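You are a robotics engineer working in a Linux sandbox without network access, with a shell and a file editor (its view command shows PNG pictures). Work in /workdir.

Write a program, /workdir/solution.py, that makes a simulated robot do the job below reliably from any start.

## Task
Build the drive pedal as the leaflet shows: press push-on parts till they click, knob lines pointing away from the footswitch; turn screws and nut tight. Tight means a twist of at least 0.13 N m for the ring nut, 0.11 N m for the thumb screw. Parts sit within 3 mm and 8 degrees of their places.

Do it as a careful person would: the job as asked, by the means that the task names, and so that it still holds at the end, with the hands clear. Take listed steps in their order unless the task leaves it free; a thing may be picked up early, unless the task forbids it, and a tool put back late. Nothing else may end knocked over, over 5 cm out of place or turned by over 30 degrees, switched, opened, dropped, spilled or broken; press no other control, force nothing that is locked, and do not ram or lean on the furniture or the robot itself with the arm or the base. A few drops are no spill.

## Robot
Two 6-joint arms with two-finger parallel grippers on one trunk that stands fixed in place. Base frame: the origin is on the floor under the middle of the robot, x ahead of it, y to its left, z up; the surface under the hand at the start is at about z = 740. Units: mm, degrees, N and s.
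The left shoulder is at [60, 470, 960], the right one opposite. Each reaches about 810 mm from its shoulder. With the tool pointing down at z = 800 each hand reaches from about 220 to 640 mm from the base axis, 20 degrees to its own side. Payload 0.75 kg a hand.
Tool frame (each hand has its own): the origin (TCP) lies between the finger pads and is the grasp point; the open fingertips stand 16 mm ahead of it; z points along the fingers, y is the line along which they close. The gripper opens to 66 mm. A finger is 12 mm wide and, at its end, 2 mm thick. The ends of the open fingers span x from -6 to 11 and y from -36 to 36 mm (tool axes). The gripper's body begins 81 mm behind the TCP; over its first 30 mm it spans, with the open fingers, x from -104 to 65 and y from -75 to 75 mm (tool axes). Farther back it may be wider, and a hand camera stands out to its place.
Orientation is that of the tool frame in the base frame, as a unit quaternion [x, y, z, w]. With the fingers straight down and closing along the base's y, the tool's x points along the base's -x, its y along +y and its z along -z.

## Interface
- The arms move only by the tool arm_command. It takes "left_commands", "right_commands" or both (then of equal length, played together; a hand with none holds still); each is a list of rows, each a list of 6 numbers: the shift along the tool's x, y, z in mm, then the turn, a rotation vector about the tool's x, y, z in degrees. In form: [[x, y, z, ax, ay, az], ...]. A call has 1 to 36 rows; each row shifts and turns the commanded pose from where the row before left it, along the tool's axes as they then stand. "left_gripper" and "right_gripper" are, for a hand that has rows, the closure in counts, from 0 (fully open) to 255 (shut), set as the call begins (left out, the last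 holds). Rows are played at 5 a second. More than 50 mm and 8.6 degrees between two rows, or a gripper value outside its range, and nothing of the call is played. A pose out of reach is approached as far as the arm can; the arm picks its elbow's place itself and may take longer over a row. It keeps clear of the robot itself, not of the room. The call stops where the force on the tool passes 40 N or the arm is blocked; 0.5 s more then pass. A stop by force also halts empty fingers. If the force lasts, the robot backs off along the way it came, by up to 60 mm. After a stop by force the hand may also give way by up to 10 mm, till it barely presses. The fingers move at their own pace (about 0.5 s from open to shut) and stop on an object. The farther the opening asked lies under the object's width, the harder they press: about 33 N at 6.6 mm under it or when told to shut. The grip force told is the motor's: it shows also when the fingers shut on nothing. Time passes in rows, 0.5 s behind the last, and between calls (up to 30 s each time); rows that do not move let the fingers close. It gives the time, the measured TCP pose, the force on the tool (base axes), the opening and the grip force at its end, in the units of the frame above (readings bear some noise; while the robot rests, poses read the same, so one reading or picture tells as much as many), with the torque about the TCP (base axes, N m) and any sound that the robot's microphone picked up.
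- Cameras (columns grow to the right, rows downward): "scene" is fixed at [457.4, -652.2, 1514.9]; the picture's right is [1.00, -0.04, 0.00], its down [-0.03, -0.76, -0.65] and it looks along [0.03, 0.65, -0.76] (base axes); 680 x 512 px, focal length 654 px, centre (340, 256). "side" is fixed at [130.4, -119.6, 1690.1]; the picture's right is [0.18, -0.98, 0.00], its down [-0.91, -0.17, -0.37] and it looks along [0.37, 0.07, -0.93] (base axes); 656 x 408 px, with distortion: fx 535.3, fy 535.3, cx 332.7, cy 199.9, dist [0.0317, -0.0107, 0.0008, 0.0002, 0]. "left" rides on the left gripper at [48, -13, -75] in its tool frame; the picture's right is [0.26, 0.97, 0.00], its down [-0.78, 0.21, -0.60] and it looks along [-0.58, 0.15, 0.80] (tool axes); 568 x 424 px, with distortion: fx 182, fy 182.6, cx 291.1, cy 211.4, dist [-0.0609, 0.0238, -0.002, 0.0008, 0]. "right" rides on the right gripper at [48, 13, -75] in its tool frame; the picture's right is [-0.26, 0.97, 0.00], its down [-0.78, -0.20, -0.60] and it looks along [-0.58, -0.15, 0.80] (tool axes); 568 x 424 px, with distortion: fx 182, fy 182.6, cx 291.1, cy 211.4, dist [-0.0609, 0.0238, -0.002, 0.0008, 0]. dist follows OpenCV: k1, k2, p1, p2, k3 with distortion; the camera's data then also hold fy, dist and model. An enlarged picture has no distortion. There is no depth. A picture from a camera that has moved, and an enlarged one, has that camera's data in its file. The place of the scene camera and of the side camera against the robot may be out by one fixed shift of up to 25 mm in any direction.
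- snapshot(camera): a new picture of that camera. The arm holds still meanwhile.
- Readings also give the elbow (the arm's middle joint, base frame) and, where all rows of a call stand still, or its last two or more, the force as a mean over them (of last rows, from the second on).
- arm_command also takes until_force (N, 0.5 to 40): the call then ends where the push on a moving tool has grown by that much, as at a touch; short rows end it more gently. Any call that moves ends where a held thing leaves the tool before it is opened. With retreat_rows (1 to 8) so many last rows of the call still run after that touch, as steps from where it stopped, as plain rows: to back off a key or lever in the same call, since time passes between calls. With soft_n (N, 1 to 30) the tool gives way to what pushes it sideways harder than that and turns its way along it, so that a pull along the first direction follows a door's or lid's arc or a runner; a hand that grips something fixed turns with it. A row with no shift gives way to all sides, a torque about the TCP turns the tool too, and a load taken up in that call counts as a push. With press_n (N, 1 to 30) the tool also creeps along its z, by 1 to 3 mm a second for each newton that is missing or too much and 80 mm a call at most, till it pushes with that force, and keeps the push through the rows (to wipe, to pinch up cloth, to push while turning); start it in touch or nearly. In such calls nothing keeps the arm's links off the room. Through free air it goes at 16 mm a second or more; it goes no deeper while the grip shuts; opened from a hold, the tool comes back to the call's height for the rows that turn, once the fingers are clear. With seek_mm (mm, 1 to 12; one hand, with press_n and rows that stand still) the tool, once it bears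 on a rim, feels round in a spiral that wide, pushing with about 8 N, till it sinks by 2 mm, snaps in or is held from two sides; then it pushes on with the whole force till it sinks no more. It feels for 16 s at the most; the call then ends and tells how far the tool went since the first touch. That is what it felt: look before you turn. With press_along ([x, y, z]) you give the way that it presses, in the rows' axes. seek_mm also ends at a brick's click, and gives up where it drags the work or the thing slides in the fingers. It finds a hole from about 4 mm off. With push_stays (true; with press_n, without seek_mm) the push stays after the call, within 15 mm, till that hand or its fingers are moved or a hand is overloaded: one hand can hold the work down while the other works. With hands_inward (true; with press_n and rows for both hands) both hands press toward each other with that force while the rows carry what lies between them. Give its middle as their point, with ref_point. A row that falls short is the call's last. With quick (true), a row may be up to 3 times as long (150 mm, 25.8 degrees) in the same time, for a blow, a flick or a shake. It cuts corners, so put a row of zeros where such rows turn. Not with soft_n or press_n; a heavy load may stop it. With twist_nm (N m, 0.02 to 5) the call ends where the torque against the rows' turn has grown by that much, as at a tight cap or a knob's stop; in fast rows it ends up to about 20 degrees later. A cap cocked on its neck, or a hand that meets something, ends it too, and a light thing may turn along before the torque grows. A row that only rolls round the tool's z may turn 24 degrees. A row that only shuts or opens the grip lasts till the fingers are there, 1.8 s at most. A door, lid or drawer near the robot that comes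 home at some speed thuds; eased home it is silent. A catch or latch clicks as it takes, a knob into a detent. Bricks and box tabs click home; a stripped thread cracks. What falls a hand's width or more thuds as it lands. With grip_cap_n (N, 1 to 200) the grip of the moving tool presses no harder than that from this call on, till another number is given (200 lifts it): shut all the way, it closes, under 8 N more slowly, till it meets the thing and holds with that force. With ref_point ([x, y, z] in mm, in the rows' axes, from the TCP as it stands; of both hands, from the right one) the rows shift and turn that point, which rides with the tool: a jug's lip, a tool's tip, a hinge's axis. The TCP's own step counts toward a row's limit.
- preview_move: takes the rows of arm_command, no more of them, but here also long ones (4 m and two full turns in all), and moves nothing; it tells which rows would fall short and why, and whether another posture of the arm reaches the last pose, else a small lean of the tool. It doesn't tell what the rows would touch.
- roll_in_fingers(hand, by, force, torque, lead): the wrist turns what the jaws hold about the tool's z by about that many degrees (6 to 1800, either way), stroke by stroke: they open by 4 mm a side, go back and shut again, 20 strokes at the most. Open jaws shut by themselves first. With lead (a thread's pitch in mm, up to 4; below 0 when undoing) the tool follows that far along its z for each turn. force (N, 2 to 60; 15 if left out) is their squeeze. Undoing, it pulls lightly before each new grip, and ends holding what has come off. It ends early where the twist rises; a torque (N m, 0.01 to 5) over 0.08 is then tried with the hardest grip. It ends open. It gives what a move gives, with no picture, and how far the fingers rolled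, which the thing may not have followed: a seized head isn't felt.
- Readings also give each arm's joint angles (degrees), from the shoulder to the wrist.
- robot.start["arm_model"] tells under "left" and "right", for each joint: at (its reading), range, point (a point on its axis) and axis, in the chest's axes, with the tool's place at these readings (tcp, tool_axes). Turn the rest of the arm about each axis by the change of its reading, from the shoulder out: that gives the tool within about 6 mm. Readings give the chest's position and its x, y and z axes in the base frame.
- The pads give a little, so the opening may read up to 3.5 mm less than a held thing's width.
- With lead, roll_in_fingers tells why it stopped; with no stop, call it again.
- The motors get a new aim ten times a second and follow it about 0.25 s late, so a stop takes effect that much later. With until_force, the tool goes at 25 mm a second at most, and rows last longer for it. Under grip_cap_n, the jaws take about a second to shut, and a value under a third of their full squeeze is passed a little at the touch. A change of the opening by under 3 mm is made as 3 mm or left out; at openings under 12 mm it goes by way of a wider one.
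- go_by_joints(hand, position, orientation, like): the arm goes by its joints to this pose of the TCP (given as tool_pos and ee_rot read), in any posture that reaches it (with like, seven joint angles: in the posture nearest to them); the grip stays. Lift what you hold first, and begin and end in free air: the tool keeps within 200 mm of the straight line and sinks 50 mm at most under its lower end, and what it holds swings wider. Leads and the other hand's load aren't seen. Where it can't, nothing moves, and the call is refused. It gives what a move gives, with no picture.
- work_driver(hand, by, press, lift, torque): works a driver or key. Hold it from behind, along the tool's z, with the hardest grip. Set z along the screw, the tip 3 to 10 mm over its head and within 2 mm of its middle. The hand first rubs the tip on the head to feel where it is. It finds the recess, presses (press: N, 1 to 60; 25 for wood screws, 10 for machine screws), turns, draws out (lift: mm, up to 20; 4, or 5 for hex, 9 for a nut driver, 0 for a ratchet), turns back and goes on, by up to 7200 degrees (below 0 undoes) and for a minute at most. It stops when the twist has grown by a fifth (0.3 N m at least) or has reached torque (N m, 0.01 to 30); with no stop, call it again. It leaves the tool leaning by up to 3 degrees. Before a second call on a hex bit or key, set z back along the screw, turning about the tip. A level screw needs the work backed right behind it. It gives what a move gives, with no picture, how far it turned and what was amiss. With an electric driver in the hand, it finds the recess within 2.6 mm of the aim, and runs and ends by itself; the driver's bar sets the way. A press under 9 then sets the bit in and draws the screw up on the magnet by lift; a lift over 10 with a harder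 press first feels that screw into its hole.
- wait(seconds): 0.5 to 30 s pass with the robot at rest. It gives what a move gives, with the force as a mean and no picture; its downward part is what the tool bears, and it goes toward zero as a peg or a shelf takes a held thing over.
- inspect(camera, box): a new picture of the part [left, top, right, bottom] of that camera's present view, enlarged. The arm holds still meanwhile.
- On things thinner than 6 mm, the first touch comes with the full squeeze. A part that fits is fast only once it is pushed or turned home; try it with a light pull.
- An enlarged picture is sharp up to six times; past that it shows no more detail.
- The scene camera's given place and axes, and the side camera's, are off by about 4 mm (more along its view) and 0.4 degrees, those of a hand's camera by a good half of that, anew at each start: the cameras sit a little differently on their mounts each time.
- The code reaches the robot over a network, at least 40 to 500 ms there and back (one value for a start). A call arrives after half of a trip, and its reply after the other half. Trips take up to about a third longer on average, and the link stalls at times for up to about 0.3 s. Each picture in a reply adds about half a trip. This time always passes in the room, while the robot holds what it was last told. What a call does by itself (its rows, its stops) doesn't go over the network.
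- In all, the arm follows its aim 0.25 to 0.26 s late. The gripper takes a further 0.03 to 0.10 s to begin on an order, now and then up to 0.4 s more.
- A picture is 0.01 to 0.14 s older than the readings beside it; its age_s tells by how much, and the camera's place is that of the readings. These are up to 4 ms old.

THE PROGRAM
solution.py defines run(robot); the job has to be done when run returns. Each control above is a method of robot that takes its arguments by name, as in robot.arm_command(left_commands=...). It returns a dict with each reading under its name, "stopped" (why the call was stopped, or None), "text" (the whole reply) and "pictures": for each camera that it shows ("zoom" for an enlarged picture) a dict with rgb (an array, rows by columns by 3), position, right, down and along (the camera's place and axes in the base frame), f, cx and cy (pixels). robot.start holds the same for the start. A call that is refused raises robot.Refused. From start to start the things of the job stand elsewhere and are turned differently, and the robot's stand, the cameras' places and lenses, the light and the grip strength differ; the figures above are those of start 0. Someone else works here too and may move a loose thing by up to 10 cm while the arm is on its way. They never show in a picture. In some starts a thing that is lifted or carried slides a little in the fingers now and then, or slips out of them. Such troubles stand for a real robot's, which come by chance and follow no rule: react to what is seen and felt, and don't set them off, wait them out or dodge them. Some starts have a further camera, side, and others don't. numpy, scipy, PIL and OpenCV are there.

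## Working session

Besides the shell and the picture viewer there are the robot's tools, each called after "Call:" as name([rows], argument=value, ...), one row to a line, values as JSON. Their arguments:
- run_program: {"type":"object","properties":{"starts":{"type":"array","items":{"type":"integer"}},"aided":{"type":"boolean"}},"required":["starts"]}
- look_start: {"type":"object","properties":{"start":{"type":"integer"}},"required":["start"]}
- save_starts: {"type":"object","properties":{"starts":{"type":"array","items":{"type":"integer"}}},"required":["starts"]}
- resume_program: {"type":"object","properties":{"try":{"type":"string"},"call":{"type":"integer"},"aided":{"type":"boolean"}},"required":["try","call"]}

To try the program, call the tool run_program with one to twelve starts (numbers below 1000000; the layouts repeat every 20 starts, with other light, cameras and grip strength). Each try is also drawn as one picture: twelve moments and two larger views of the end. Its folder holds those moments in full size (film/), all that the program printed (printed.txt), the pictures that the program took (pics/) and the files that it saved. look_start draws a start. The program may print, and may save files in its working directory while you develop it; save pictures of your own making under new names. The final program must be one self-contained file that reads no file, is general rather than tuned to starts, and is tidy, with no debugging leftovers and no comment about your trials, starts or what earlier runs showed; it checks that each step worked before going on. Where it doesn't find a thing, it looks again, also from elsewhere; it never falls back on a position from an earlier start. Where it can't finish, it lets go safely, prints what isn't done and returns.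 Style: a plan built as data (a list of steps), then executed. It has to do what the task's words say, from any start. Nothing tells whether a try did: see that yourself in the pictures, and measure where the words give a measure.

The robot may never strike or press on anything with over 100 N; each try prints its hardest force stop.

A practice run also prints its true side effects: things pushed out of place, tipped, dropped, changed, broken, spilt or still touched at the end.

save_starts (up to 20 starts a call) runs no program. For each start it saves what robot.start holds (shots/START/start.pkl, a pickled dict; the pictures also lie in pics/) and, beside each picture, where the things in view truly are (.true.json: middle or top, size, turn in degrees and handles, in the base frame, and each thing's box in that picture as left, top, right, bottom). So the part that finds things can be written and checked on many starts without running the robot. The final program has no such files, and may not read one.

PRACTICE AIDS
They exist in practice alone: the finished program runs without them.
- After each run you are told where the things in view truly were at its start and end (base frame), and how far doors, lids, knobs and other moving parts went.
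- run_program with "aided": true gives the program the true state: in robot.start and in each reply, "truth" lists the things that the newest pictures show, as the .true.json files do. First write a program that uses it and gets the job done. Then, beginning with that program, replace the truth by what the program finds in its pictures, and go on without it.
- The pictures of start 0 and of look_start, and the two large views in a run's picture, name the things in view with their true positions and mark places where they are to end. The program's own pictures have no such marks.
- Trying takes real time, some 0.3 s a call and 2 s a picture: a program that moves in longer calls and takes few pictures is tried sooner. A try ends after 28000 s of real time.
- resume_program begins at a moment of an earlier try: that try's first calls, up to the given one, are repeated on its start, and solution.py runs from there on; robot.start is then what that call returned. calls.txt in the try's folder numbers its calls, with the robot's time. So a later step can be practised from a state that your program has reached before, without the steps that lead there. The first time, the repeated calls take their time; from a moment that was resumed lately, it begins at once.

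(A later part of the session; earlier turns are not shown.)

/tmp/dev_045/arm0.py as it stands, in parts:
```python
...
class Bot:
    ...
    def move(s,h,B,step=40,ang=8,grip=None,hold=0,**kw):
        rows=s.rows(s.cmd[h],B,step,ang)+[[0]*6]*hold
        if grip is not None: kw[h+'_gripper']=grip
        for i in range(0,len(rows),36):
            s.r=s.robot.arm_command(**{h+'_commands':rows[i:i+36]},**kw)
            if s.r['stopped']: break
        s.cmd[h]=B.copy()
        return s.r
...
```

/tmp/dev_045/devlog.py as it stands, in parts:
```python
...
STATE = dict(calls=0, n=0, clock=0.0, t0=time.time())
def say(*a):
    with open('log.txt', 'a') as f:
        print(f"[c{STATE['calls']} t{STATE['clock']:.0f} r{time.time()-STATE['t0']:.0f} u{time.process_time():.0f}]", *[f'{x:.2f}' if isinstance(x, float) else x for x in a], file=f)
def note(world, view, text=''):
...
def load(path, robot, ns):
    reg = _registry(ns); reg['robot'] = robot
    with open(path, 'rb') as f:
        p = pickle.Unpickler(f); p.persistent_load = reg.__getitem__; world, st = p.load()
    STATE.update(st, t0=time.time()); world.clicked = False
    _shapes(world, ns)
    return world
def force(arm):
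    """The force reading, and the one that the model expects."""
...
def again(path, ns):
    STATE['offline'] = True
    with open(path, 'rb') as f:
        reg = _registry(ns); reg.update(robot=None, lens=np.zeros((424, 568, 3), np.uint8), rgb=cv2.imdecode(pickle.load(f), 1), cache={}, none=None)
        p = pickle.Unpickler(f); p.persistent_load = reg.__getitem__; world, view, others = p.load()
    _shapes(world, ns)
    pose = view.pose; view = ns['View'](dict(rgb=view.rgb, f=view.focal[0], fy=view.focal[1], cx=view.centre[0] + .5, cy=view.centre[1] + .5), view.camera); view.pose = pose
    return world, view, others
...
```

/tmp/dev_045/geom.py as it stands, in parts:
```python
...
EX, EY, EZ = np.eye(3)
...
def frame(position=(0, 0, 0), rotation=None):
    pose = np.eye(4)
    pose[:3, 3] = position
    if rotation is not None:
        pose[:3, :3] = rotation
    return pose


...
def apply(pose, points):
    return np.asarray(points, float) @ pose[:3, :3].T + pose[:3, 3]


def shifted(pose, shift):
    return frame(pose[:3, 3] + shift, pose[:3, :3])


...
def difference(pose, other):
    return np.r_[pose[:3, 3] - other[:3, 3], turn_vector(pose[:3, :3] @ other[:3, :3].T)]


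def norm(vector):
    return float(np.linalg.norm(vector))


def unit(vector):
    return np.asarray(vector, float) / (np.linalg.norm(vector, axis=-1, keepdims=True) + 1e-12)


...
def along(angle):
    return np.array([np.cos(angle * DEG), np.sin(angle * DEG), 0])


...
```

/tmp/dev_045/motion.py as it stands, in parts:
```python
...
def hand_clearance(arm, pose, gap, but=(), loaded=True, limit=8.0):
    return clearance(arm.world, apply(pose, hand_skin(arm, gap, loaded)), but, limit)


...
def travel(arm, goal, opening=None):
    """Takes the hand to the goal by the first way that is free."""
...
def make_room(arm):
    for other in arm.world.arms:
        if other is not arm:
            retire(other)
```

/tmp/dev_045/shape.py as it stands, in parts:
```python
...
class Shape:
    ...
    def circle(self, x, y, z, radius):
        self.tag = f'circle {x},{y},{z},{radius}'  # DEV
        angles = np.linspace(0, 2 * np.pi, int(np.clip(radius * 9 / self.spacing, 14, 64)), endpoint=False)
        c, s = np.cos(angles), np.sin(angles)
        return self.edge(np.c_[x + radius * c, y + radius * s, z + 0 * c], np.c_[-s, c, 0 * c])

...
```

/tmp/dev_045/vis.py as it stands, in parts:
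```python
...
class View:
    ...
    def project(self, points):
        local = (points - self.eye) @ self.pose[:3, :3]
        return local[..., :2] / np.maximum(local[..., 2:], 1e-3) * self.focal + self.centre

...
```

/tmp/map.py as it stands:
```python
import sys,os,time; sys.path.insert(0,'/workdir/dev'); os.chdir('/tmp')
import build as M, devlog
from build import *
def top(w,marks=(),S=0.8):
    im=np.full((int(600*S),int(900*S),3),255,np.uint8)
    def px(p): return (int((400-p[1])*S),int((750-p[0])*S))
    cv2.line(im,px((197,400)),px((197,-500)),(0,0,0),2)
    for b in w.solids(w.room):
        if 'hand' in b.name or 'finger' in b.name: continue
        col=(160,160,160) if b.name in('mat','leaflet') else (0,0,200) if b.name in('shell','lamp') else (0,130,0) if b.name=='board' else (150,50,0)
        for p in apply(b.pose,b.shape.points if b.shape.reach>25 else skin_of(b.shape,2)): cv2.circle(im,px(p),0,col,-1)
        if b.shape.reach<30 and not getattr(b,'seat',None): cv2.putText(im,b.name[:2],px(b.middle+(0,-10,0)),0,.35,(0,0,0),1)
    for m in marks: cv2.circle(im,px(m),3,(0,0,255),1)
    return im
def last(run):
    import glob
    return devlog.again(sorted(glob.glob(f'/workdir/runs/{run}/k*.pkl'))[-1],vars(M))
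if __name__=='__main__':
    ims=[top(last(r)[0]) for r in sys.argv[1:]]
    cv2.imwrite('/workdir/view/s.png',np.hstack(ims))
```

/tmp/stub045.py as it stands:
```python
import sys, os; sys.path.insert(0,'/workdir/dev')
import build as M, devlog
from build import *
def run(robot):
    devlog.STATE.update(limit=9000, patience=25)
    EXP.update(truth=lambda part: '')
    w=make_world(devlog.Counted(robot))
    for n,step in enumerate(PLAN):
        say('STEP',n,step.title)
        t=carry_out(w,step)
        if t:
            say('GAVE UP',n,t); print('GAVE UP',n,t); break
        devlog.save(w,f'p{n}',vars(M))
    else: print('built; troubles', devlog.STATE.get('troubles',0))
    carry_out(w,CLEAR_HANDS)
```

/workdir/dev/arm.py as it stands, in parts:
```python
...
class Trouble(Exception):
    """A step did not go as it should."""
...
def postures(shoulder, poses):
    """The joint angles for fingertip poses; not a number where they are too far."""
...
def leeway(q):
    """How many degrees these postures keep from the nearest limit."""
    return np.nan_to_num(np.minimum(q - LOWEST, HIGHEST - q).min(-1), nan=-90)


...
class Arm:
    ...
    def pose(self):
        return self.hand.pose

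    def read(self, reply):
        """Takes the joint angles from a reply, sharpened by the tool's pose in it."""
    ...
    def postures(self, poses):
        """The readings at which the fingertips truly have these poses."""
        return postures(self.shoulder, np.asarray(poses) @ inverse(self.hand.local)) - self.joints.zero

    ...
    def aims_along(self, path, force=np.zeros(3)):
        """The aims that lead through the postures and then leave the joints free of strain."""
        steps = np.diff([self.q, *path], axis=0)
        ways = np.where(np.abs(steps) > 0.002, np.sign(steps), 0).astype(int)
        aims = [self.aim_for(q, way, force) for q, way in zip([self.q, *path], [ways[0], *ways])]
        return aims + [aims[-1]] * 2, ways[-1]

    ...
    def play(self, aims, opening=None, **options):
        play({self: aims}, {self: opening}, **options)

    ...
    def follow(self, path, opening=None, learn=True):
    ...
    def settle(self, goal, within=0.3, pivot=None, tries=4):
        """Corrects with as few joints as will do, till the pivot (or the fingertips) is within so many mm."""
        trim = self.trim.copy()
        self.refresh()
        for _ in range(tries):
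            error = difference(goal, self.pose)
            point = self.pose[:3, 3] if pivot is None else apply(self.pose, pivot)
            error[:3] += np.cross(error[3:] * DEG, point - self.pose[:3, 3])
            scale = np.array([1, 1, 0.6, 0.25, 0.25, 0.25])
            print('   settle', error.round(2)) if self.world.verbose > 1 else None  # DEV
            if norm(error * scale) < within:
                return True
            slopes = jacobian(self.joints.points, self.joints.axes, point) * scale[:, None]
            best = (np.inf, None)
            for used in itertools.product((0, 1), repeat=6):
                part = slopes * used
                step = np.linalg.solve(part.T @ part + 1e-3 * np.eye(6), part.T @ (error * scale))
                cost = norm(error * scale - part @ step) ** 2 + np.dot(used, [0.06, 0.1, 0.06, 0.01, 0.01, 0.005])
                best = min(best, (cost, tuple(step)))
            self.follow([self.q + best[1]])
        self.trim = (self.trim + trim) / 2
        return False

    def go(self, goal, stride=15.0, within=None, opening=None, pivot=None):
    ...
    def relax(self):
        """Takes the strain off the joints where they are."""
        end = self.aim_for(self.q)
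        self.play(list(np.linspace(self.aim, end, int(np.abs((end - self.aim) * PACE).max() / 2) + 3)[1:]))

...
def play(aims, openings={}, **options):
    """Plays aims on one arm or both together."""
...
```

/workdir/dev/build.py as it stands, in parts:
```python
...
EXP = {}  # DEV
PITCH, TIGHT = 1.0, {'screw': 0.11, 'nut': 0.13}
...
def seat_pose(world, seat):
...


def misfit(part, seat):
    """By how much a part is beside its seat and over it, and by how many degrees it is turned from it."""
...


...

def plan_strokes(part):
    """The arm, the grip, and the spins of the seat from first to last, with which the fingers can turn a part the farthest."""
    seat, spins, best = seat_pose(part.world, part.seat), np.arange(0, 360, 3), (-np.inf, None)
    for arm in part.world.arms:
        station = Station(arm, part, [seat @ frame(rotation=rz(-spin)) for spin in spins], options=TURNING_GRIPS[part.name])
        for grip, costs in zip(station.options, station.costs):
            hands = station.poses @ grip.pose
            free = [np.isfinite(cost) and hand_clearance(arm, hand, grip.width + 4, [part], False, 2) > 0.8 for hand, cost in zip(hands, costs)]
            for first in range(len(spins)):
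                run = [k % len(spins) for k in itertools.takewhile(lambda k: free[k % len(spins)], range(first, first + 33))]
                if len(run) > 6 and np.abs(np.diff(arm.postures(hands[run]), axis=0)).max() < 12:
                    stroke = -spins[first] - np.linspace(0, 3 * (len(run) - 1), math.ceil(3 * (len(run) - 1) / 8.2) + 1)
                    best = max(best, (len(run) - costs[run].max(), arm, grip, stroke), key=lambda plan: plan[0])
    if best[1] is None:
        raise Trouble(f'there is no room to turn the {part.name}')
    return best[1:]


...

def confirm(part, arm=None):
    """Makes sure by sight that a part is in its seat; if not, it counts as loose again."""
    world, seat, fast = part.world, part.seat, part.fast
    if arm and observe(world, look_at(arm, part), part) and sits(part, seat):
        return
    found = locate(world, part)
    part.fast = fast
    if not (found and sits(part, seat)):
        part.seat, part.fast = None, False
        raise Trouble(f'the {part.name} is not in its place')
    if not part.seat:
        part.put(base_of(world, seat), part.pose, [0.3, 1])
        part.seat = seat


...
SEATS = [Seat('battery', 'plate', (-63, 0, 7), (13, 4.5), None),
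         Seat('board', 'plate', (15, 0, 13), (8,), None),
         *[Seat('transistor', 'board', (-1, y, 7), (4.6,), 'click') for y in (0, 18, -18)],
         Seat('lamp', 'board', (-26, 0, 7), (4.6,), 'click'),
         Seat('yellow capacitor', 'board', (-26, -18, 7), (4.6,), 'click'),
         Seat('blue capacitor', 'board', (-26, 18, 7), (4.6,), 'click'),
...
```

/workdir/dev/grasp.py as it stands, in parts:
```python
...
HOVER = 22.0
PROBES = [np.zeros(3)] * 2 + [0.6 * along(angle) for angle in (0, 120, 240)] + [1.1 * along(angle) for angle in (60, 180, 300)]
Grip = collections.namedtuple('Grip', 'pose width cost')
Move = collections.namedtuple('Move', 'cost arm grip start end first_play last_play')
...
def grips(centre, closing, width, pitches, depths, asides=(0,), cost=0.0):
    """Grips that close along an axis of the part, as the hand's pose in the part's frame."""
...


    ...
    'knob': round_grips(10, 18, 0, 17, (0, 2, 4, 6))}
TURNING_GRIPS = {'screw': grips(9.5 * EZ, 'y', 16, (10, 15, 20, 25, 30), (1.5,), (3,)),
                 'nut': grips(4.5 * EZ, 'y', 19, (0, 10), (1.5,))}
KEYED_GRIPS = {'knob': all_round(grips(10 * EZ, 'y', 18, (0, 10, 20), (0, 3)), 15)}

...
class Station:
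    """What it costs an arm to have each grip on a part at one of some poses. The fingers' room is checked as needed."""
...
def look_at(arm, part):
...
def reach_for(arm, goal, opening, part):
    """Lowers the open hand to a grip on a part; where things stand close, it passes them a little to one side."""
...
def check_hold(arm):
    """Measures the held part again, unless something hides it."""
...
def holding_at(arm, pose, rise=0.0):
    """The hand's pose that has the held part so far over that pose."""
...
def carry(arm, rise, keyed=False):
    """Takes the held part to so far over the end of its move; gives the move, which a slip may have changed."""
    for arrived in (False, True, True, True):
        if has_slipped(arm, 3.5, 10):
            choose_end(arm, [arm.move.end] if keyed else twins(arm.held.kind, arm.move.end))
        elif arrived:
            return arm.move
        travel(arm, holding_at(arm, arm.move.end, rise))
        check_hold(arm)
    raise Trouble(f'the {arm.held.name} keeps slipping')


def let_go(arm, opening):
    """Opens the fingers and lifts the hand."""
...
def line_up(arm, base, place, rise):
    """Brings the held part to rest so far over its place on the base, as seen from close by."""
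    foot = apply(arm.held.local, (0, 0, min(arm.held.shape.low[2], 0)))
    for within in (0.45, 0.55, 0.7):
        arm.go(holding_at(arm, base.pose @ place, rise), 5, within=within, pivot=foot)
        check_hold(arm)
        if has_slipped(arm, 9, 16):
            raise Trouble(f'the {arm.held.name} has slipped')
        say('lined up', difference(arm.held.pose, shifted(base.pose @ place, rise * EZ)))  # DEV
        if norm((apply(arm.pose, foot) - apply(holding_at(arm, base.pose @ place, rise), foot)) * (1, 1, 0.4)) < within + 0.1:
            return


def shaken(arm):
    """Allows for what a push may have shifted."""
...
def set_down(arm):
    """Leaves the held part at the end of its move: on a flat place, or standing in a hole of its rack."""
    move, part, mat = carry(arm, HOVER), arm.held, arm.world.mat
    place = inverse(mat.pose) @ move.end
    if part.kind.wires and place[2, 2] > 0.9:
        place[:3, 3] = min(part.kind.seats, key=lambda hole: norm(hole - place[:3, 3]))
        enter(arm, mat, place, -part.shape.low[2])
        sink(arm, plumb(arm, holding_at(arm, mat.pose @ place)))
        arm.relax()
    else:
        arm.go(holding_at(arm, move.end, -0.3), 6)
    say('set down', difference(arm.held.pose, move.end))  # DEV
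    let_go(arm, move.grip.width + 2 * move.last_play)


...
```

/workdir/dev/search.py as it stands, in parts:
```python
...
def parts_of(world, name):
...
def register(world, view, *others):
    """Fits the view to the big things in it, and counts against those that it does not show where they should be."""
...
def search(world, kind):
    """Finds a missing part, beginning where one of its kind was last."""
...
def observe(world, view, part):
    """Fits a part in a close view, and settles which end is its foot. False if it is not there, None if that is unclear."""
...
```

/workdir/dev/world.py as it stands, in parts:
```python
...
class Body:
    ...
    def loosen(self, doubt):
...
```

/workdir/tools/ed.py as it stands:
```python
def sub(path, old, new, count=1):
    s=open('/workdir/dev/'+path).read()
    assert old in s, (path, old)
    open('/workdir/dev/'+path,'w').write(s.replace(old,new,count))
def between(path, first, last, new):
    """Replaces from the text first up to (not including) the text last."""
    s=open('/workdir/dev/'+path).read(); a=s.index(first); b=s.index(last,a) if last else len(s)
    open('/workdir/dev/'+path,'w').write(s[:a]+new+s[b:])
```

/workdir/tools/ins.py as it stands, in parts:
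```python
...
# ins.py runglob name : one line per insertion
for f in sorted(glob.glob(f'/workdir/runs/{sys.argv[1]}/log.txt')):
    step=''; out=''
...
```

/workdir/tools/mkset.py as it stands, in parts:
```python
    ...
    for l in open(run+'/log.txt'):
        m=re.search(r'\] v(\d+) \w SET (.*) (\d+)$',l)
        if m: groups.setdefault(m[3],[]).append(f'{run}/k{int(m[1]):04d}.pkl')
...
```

```bash
cd /workdir; grep -E "\] v[0-9]+|lined|enter" runs/048_start87/log.txt | awk -F'[c ]' '$2>=972 && $2<=987' | cut -c1-120; cat > /tmp/t14.py <<'EOF'
exec(open('/tmp/map.py').read().split("if __name__")[0])
ims=[]
for k in sys.argv[2:]:
    w,view,others=devlog.again(f'/workdir/runs/{sys.argv[1]}/k{int(k):04d}.pkl',vars(M))
    arm=[a for a in w.arms if a.held][0]; p=arm.held
    register(w,view,p)
    tip=apply(p.pose,(0,0,-7.9)); hole=min(apply(w.mat.pose,np.array(p.kind.seats)),key=lambda h:norm(h-tip))
    eye=view.pose[:3,3]
    print(k,'tip-hole',(tip-hole).round(2),'ray',unit(tip-eye).round(2),norm(tip-eye).round(),'handz',arm.pose[:3,2].round(2),'axis',p.pose[:3,2].round(3), 'mat',w.mat.pose[:3,3].round(2))
    im=np.ascontiguousarray(view.rgb[...,::-1]); c=view.project(tip[None])[0]; S=4
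    x0,y0=int(c[0]-60),int(c[1]-60); im=cv2.resize(im[max(y0,0):y0+120,max(x0,0):x0+120],None,fx=S,fy=S,interpolation=cv2.INTER_CUBIC); x0,y0=max(x0,0),max(y0,0)
    ring=lambda c,r: c+r*np.array([along(a) for a in range(0,360,15)])
    for pts,col in ((ring(tip,1.5),(0,255,255)),(ring(hole,3),(0,255,0)),(ring(np.r_[tip[:2],hole[2]],1.5),(0,0,255))):
        for u in view.project(pts): cv2.circle(im,(int((u[0]-x0+.5)*S),int((u[1]-y0+.5)*S)),1,col,-1)
    ims.append(cv2.resize(im,(400,400)))
cv2.imwrite('/workdir/view/s.png',np.hstack(ims))
EOF
n=$(grep -E "\] v[0-9]+" runs/048_start87/log.txt | awk -F'[c ]' '$2>=972 && $2<=984' | tail -1 | grep -oE "v[0-9]+" | tr -d v); python3 /tmp/t14.py 048_start87 157 160 164 $n; grep -n "rack\|def mat_shape" -A0 dev/models.py; sed -n '/def mat_shape/,/^def /p' dev/models.py
```

```text
[c975 t1990 r2669 u229] v199 r screw:0.90/0.1 chi 0
[c978 t2004 r2682 u229] v200 r mat:0.59/1.0 screw:0.80/2.4 chi 5
[c982 t2009 r2686 u230] v201 r mat:0.51/0.3 screw:0.76/1.7 chi 7
[c982 t2009 r2686 u230] lined up [ 0.07  0.32 -0.36  0.08  0.02  0.18]
[c983 t2011 r2690 u230] enter 7.90 7.68 [ 0.99  0.52  7.68  0.22 -0.27  0.13] F [-6 -3  6] model [-23 -13  15]
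[c984 t2012 r2694 u230] enter 7.90 3.06 [ 1.32  1.44  3.06  0.36 -0.25  0.27] F [-1  0  2] model [-10  -6   9]
13:def mat_shape():
def mat_shape():
    s = Shape(3.0).block(-115, 115, -280, 280, -9, -0.4, 10)
    for sign in (-1, 1):
        s.block(sign * 106 - 5, sign * 106 + 5, -15, 15, 0, 4.5, 1, foot=False)
        s.block(sign * 45 - 4, sign * 45 + 4, 169, 203, 0, 8, 0.5, foot=False)
        for side in (-1, 1):
            s.block(sign * 70 - 10, sign * 70 + 10, side * 37 - 5, side * 37 + 5, 0, 5.6, 1, foot=False)
    s.block(72, 98, -275, -55, 0, 12, 2).block(2, 28, -264, -188, 0, 13.9, 2)
    for hole in RACK_HOLES:
        s.circle(*hole, 2.6)
    for hole in SCREW_HOLES:
        s.circle(*hole, 2.85)
    for x, y, z in PEGS:
        s.core(x, y, 8, 0, z).core(x, y, 5.5, 0, z + 4)
    return s


def plate_shape():Traceback (most recent call last):
  File "/tmp/t14.py", line 9, in <module>
    print(k,'tip-hole',(tip-hole).round(2),'ray',unit(tip-eye).round(2),norm(tip-eye).round(),'handz',arm.pose[:3,2].round(2),'axis',p.pose[:3,2].round(3), 'mat',w.mat.pose[:3,3].round(2))
                                                                        ^^^^^^^^^^^^^^^^^^^
AttributeError: 'float' object has no attribute 'round'
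```

View /workdir/view/s.png

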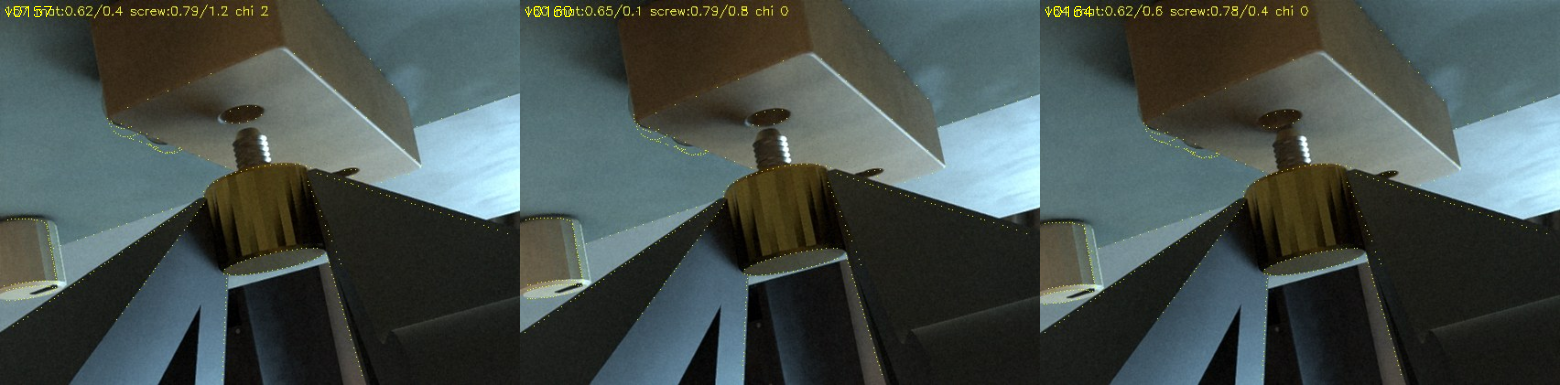

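```bash
cd /workdir; sed -i 's/norm(tip-eye).round()/round(norm(tip-eye))/' /tmp/t14.py; python3 /tmp/t14.py 048_start87 157 160 164 201
```

```text
157 tip-hole [0.11 0.09 1.96] ray [-0.36 -0.87 -0.34] 107 handz [-0.2  -0.74 -0.65] axis [ 0.   -0.01  1.  ] mat [ 447.95 -170.14  749.  ]
160 tip-hole [-0.22  1.28  1.66] ray [-0.36 -0.87 -0.34] 107 handz [-0.2  -0.74 -0.64] axis [0. 0. 1.] mat [ 447.99 -170.33  749.  ]
164 tip-hole [ 0.16 -1.26  0.92] ray [-0.36 -0.87 -0.34] 107 handz [-0.19 -0.74 -0.64] axis [-0.  0.  1.] mat [ 447.83 -170.3   749.  ]
201 tip-hole [0.07 0.33 1.14] ray [-0.35 -0.87 -0.34] 106 handz [-0.19 -0.74 -0.64] axis [ 0. -0.  1.] mat [ 447.98 -170.42  749.01]
```

View /workdir/view/s.png

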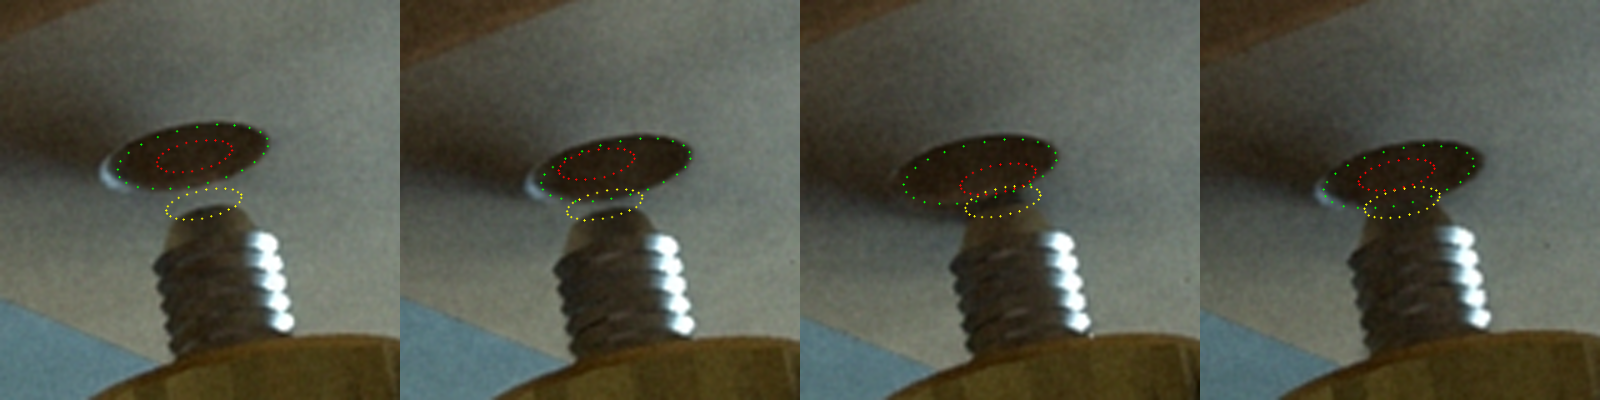

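```bash
cd /workdir; cat > /tmp/en2.py <<'EOF'
exec(open('/tmp/map.py').read().split("if __name__")[0])
import glob,re,collections,pickle
rows=[]
for f in sorted(glob.glob(f'/workdir/runs/{sys.argv[1]}/log.txt')):
    name=None; seq=[]; v=None
    for l in open(f):
        m=re.search(r'\] take (.*?) (left|right) cost',l)
        if m: name=m.group(1); seq=[]
        m=re.search(r'\] v(\d+) ',l)
        if m: v=int(m.group(1))
        m=re.search(r'\[c(\d+).*\] enter (\S+) (\S+) \[(.*?)\]',l)
        if m: seq.append((float(m.group(2)),float(m.group(3)),np.array([*map(float,m.group(4).split()[:2])]),v))
        m=re.search(r'\] sink \S+ (\S+) \[(.*?)\]',l)
        k='rack' if 'set down' in l else 'seat' if '] down (' in l else 'fail' if 'TROUBLE' in l else None
        if k and seq and k!='fail' and name not in('battery','shell','board'):
            e,h,drift,vv=seq[-1]; n=len([s for s in seq if s[0]==e])//2
            w,view,others=devlog.again(f.replace('log.txt',f'k{vv:04d}.pkl'),vars(M))
            arm=[a for a in w.arms if a.held][0]; p=arm.held; register(w,view,p)
            tip=apply(p.pose,(0,0,min(p.shape.low[2],0)))
            holes=apply(w.mat.pose,np.array(p.kind.seats)) if k=='rack' else [seat_pose(w,s)[:3,3] for s in SEATS if s.name==name]
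            hole=min(holes,key=lambda h:norm(h-tip)); ray=unit(tip-view.pose[:3,3]); a=unit(ray*(1,1,0))[:2]; rad=unit((tip-arm.shoulder)*(1,1,0))[:2]
            off=(tip-hole)[:2]+drift
            rows.append((name+' '+k,n,off@a,off@(-a[1],a[0]),np.degrees(np.arcsin(-ray[2])),off@rad,off@(-rad[1],rad[0]),drift@rad,a@rad))
        if k: seq=[]
pickle.dump(rows,open('/tmp/en2.pkl','wb'))
for name in sorted({r[0] for r in rows}):
    R=np.array([r[1:] for r in rows if r[0]==name])
    print(f'{name:22} n{len(R):3} along {R[:,1].mean():5.2f}±{R[:,1].std():.2f} across {R[:,2].mean():5.2f}±{R[:,2].std():.2f} elev {R[:,3].mean():.0f}±{R[:,3].std():.0f} | radial {R[:,4].mean():5.2f}±{R[:,4].std():.2f} tang {R[:,5].mean():5.2f}±{R[:,5].std():.2f} drift {R[:,6].mean():5.2f} a.r {R[:,7].mean():.2f}±{R[:,7].std():.2f}')
EOF
time python3 /tmp/en2.py '04[78]_*'
```

```text
blue capacitor seat    n 10 along -0.08±0.25 across  0.69±0.25 elev 30±21 | radial  0.69±0.25 tang -0.02±0.25 drift  1.04 a.r -0.09±0.21
cap seat               n  9 along -0.45±0.74 across -0.01±0.61 elev 63±1 | radial -0.85±0.23 tang  0.47±0.38 drift -0.68 a.r 0.29±0.60
knob seat              n 27 along  0.17±0.67 across -0.20±0.67 elev 65±3 | radial -0.75±0.51 tang  0.14±0.34 drift -0.59 a.r 0.15±0.67
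lamp seat              n 10 along -0.20±0.33 across -0.28±0.25 elev 30±23 | radial -0.04±0.39 tang -0.17±0.32 drift  0.02 a.r 0.60±0.27
nut seat               n 13 along -0.28±0.45 across  0.01±0.68 elev 64±2 | radial -0.53±0.51 tang  0.32±0.31 drift -0.30 a.r 0.10±0.58
screw rack             n 25 along -0.31±0.65 across  0.21±0.71 elev 54±26 | radial  0.29±0.60 tang  0.47±0.64 drift  0.42 a.r 0.19±0.53
screw seat             n 28 along  0.17±0.37 across  0.03±0.62 elev 74±1 | radial -0.16±0.60 tang -0.17±0.36 drift -0.17 a.r 0.11±0.45
transistor seat        n 31 along  0.09±0.42 across -0.31±0.39 elev 13±5 | radial  0.35±0.37 tang -0.05±0.42 drift  0.69 a.r 0.53±0.27
washer seat            n 13 along  0.15±0.87 across -0.14±0.75 elev 63±1 | radial -0.87±0.59 tang  0.38±0.33 drift -0.93 a.r -0.39±0.66
yellow capacitor seat  n 10 along  0.07±0.32 across -0.41±0.55 elev 35±25 | radial -0.08±0.65 tang -0.14±0.33 drift -0.02 a.r 0.19±0.55
real	0m36.446s
user	1m3.218s
sys	0m0.901s
```

```bash
cd /workdir; PYTHONPATH=tools python3 - <<'EOF'
from ed import *
src=open('dev/build.py').read()
a=src.index('def plan_strokes(part):'); b=src.index('def confirm(part, arm=None):')
new='''def plan_strokes(part, options, longest):
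    """The arm, the grip, and the seat's spins in steps of 3 degrees, for a stroke of so many steps or as many as there is room for."""
    seat, spins, best = seat_pose(part.world, part.seat), np.arange(0, 360, 3), (-np.inf, None)
    for arm in part.world.arms:
        station = Station(arm, part, [seat @ frame(rotation=rz(-spin)) for spin in spins], options=options)
        for grip, costs in zip(options, station.costs):
            hands = station.poses @ grip.pose
            free = [np.isfinite(cost) and hand_clearance(arm, hand, grip.width + 4, [part], False, 2) > 0.8 for hand, cost in zip(hands, costs)]
            for first in range(len(spins)):
                run = list(itertools.takewhile(free.__getitem__, np.arange(first, first + longest + 1) % len(spins)))
                if len(run) > 6 and np.abs(np.diff(arm.postures(hands[run]), axis=0)).max() < 12:
                    plan = len(run) - grip.cost - costs[run].max(), arm, grip, -spins[first] - 3.0 * np.arange(len(run))
                    best = max(best, plan, key=lambda plan: plan[0])
    if best[1] is None:
        raise Trouble(f'there is no room to turn the {part.name}')
    return best[1:]


def stroke_poses(part, grip, spins):
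    seat = seat_pose(part.world, part.seat)
    axis = shifted(seat, (part.pose - seat)[:3, 3] * (1, 1, 0))
    return np.array([axis @ frame(PITCH * (spin - spins[0]) / 360 * EZ, rz(spin)) @ grip.pose for spin in spins])


@contextlib.contextmanager
def fingers_round(part, options, longest):
    """Has the open fingers round a screw or a nut, at the start of a stroke, and takes them away afterwards."""
    arm, grip, spins = plan_strokes(part, options, longest)
    say('strokes', arm.side, grip.pose[:3, 2], grip.cost, spins[0], spins[-1])  # DEV
    make_room(arm)
    travel(arm, shifted(stroke_poses(part, grip, spins)[0], HOVER * EZ), grip.width + 6)
    observe(part.world, look_at(arm, part), part)
    reach_for(arm, stroke_poses(part, grip, spins)[0], grip.width + 6, part)
    try:
        yield arm, grip, spins
    finally:
        arm.relax()
        let_go(arm, grip.width + 6)
        shaken(arm)
        part.loosen([0.2, 0.2, 2, 1, 1, 0])


def stroke(arm, part, grip, spins, stops=1):
    """Shuts the fingers, turns them, opens them and turns them back; gives the twist at so many stops on the way forth."""
    hands, twists = stroke_poses(part, grip, spins), []
    arm.settle(hands[0], 1.0, tries=2)
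    for aims in np.array_split([arm.aim] + arm.aims_along(arm.postures(hands[1:]), -2 * EZ)[0][:-2], stops):
        arm.play(list(aims), 0)
        twists.append(-arm.twist)
    say('stroke', 'twist', ' '.join(f'{100 * t:.0f}' for t in twists), 'gap', arm.gap, difference(arm.pose, hands[-1]), devlog.force(arm))  # DEV
    if abs(arm.gap - grip.width + 1) > 2:
        raise Trouble(f'the fingers have lost the {part.name}')
    arm.follow(list(arm.postures(hands[-2::-1])), grip.width + 6)
    return twists


def run_down(part):
    """Turns a screw or a nut in long strokes till it resists, or must be home by the count of its turns."""
    with fingers_round(part, RUNNING_GRIPS[part.name], 32) as (arm, grip, spins):
        spins = np.linspace(spins[0], spins[-1], math.ceil((spins[0] - spins[-1]) / 8.2) + 1)
        advance, twists = PITCH * (spins[0] - spins[-1]) / 360, []
        for count in range(math.ceil((max(misfit(part, part.seat)[1], 0) + 1.8) / advance)):
            twists += stroke(arm, part, grip, spins)
            over = misfit(part, part.seat)[1]
            if over < 2 and count > 3 and np.mean(twists[-4:]) > max(TIGHT[part.name], np.median(twists) + 0.07):
                return
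            part.loosen([0.02, 0.02, 0.7 * advance, 0.1, 0.1, 0])
            part.local = shifted(part.local, -np.clip(over, 0, advance) * EZ)
            if count % 4 == 0:
                shaken(arm)
                observe(part.world, look_at(arm, part), part)
                say('  seen', np.array(misfit(part, part.seat)), EXP['truth'](part))  # DEV


def turn_tight(part):
    """Runs a screw or a nut down, then tightens it in slow strokes, in which the highest twist is measured."""
    run_down(part)
    with fingers_round(part, TIGHTENING_GRIPS[part.name], 13) as (arm, grip, spins):
        peaks = []
        while len(peaks) < 2 or len(peaks) < 5 and min(peaks[-2:]) < TIGHT[part.name] + 0.08:
            peaks.append(np.convolve(stroke(arm, part, grip, spins, len(spins)), np.ones(3) / 3, 'valid').max())
        say('peaks', part.name, np.array(peaks))  # DEV
        part.fast = np.mean(peaks[-2:]) > TIGHT[part.name] + 0.03
    return arm


'''
open('dev/build.py','w').write(src[:a]+new+src[b:])
sub('grasp.py',"""TURNING_GRIPS = {'screw': grips(9.5 * EZ, 'y', 16, (10, 15, 20, 25, 30), (1.5,), (3,)),
                 'nut': grips(4.5 * EZ, 'y', 19, (0, 10), (1.5,))}
""","""RUNNING_GRIPS = {'screw': grips(9.5 * EZ, 'y', 16, (10, 15, 20, 25, 30), (1.5,), (3,)),
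                 'nut': grips(4.5 * EZ, 'y', 19, (0, 10), (1.5,))}
TIGHTENING_GRIPS = {'screw': grips(9.5 * EZ, 'y', 16, (15, 20, 25), (1.5,)) + grips(9.5 * EZ, 'y', 16, (15, 20, 25), (1.5,), (2,), 3),
                    'nut': RUNNING_GRIPS['nut']}
""")
sub('grasp.py',"""PROBES = [np.zeros(3)] * 2 + [0.6 * along(angle) for angle in (0, 120, 240)] + [1.1 * along(angle) for angle in (60, 180, 300)]
""","""PROBES = [radius * along(angle) for radius, angles in ((0, (0, 0)), (0.6, (0, 120, 240)), (1.1, (60, 180, 300)), (1.8, range(30, 360, 60)))
          for angle in angles]
""")
EOF
grep -n "TURNING_GRIPS" dev/*.py; cat > /tmp/t15.py <<'EOF'
exec(open('/tmp/map.py').read().split("if __name__")[0])
devlog.STATE['offline']=True
for run,st,name,x in (('048_start87','p13','screw',90),('048_start87','p15','screw',-90),('048_start82','p13','screw',90),('048_start82','p15','screw',-90),('048_start84','p13','screw',90),('048_start93','p15','screw',-90),('048_start82','p17','nut',-49)):
    w=devlog.load(f'/workdir/runs/{run}/{st}.state',None,vars(M))
    part=[p for p in parts_of(w,name) if p.seat and p.seat.place[0]==x][0]
    for opts,n in ((RUNNING_GRIPS,32),(TIGHTENING_GRIPS,13)):
        t=time.time(); arm,grip,spins=plan_strokes(part,opts[name],n); print(run,st,arm.side,grip.pose[:3,2].round(2),grip.cost,spins[0],spins[-1],f'{time.time()-t:.1f}s')
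EOF
python3 /tmp/t15.py
```

```text
048_start87 p13 right [ 0.34  0.   -0.94] 0.44999999999999996 -156.0 -204.0 1.5s
048_start87 p13 right [ 0.34  0.   -0.94] 0.0 -162.0 -198.0 1.9s
048_start87 p15 right [ 0.34  0.   -0.94] 0.44999999999999996 -339.0 -381.0 1.4s
048_start87 p15 right [ 0.34  0.   -0.94] 0.0 -345.0 -375.0 1.8s
048_start82 p13 right [ 0.26  0.   -0.97] 0.44999999999999996 -162.0 -198.0 1.5s
048_start82 p13 right [ 0.34  0.   -0.94] 0.0 -165.0 -198.0 1.9s
048_start82 p15 right [ 0.34  0.   -0.94] 0.44999999999999996 -339.0 -381.0 1.5s
048_start82 p15 right [ 0.34  0.   -0.94] 0.0 -345.0 -375.0 1.8s
048_start84 p13 right [ 0.34  0.   -0.94] 0.44999999999999996 -159.0 -201.0 1.6s
048_start84 p13 right [ 0.26  0.   -0.97] 3.3 -165.0 -195.0 2.0s
048_start93 p15 right [ 0.34  0.   -0.94] 0.44999999999999996 -339.0 -381.0 1.6s
048_start93 p15 right [ 0.34  0.   -0.94] 3.3 -342.0 -378.0 2.1s
048_start82 p17 right [ 0.  0. -1.] 0.0 -222.0 -318.0 0.8s
048_start82 p17 right [ 0.  0. -1.] 0.0 -69.0 -108.0 0.7s
```

```bash
cd /workdir; PYTHONPATH=tools python3 - <<'EOF'
from ed import *
sub('grasp.py','''    """Takes the held part to so far over the end of its move; gives the move, which a slip may have changed."""
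''','''    """Takes the held part to at least so far over the end of its move; gives the move, which a slip may have changed."""
''')
sub('grasp.py','''        travel(arm, holding_at(arm, arm.move.end, rise))
        check_hold(arm)
    raise''','''        hovers = [holding_at(arm, arm.move.end, rise + more) for more in (0, 6, 12)]
        travel(arm, max(hovers, key=lambda hover: hand_clearance(arm, hover, arm.gap, limit=4) + min(leeway(arm.postures(hover)), 0)))
        check_hold(arm)
    raise''')
sub('grasp.py','''    foot = apply(arm.held.local, (0, 0, min(arm.held.shape.low[2], 0)))
    for within''','''    foot, goal = apply(arm.held.local, (0, 0, min(arm.held.shape.low[2], 0))), holding_at(arm, base.pose @ place, rise)
    if (arm.pose - goal)[2, 3] > 8:
        arm.settle(shifted(goal, (arm.pose - goal)[2, 3] * EZ), 1.3, tries=2)
    for within''')
sub('arm.py','''            if norm(error * scale) < within:
                return True
''','''            if norm(error * scale) < within or self.force > 25:
                return
''')
sub('arm.py','''        self.trim = (self.trim + trim) / 2
        return False
''','''        self.trim = (self.trim + trim) / 2
''')
EOF
grep -n "settle(" dev/*.py | cut -c1-140; sed -n '/def clearance/,/^def /p' dev/shape.py | head -30
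```

```text
dev/arm.py:210:    def settle(self, goal, within=0.3, pivot=None, tries=4):
dev/arm.py:237:            self.settle(goal, within, pivot)
dev/build.py:152:    arm.settle(hands[0], 1.0, tries=2)
dev/grasp.py:369:        arm.settle(shifted(goal, (arm.pose - goal)[2, 3] * EZ), 1.3, tries=2)
    def clearance(self, points, limit):
        """How far the nearest of the points is from the solids, up to the limit."""
        points = points[((points > self.low - limit) & (points < self.high + limit)).all(1)]
        nearest = limit
        if len(points) and len(self.blocks):
            gaps = np.maximum(self.blocks[:, :3] - points[:, None], points[:, None] - self.blocks[:, 3:])
            nearest = min(nearest, gaps.max(2).min())
        if len(points) and len(self.rods):
            aside = np.hypot(points[:, :1] - self.rods[:, 0], points[:, 1:2] - self.rods[:, 1]) - self.rods[:, 2]
            above = np.maximum(self.rods[:, 3] - points[:, 2:], points[:, 2:] - self.rods[:, 4])
            nearest = min(nearest, np.maximum(aside, above).min())
        for planes in self.hulls if len(points) else ():
            nearest = min(nearest, (points @ planes[:, :3].T + planes[:, 3]).max(1).min())
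        return nearest
```

```bash
cd /workdir; cat > tools/make.py <<'EOF'
"""Joins the dev modules into one self-contained file: tools/make.py [target]"""
import ast, re, sys
ORDER = 'geom shape models vis world arm motion find search grasp mat build'.split()
chunks = []
for name in ORDER:
    lines = [l for l in open(f'/workdir/dev/{name}.py').read().split('\n') if not l.rstrip().endswith('# DEV')]
    chunks.append('\n'.join(lines).strip('\n'))
text = re.sub(r'\n{4,}', '\n\n\n', '\n\n\n'.join(chunks)) + '\n'
ast.parse(text)
for word in ('DEV', 'devlog', 'say(', 'EXP', 'note(', 'verbose', 'truth', 'open('):
    for n, l in enumerate(text.split('\n'), 1):
        if word in l: print('LEFTOVER', n, l.strip()[:120])
open(sys.argv[1] if len(sys.argv) > 1 else '/workdir/solution.py', 'w').write(text)
print(text.count('\n'), 'lines; longest', max(map(len, text.split('\n'))))
EOF
python3 tools/make.py /tmp/final.py; python3 -m pyflakes /tmp/final.py 2>&1 | head; head -20 /tmp/final.py; cp /tmp/stub045.py solution.py
```

```text
2631 lines; longest 144
python3.13: No module named pyflakes
import collections
import contextlib
import functools
import itertools
import math

import cv2
import numpy as np
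from scipy.linalg import block_diag
from scipy.spatial import ConvexHull
from scipy.spatial.transform import Rotation

# ---------------------------------------------------------------- geometry (mm, degrees)

DEG = np.pi / 180
EX, EY, EZ = np.eye(3)


def turn(vector):
    return cv2.Rodrigues(np.asarray(vector, float) * DEG)[0]
```

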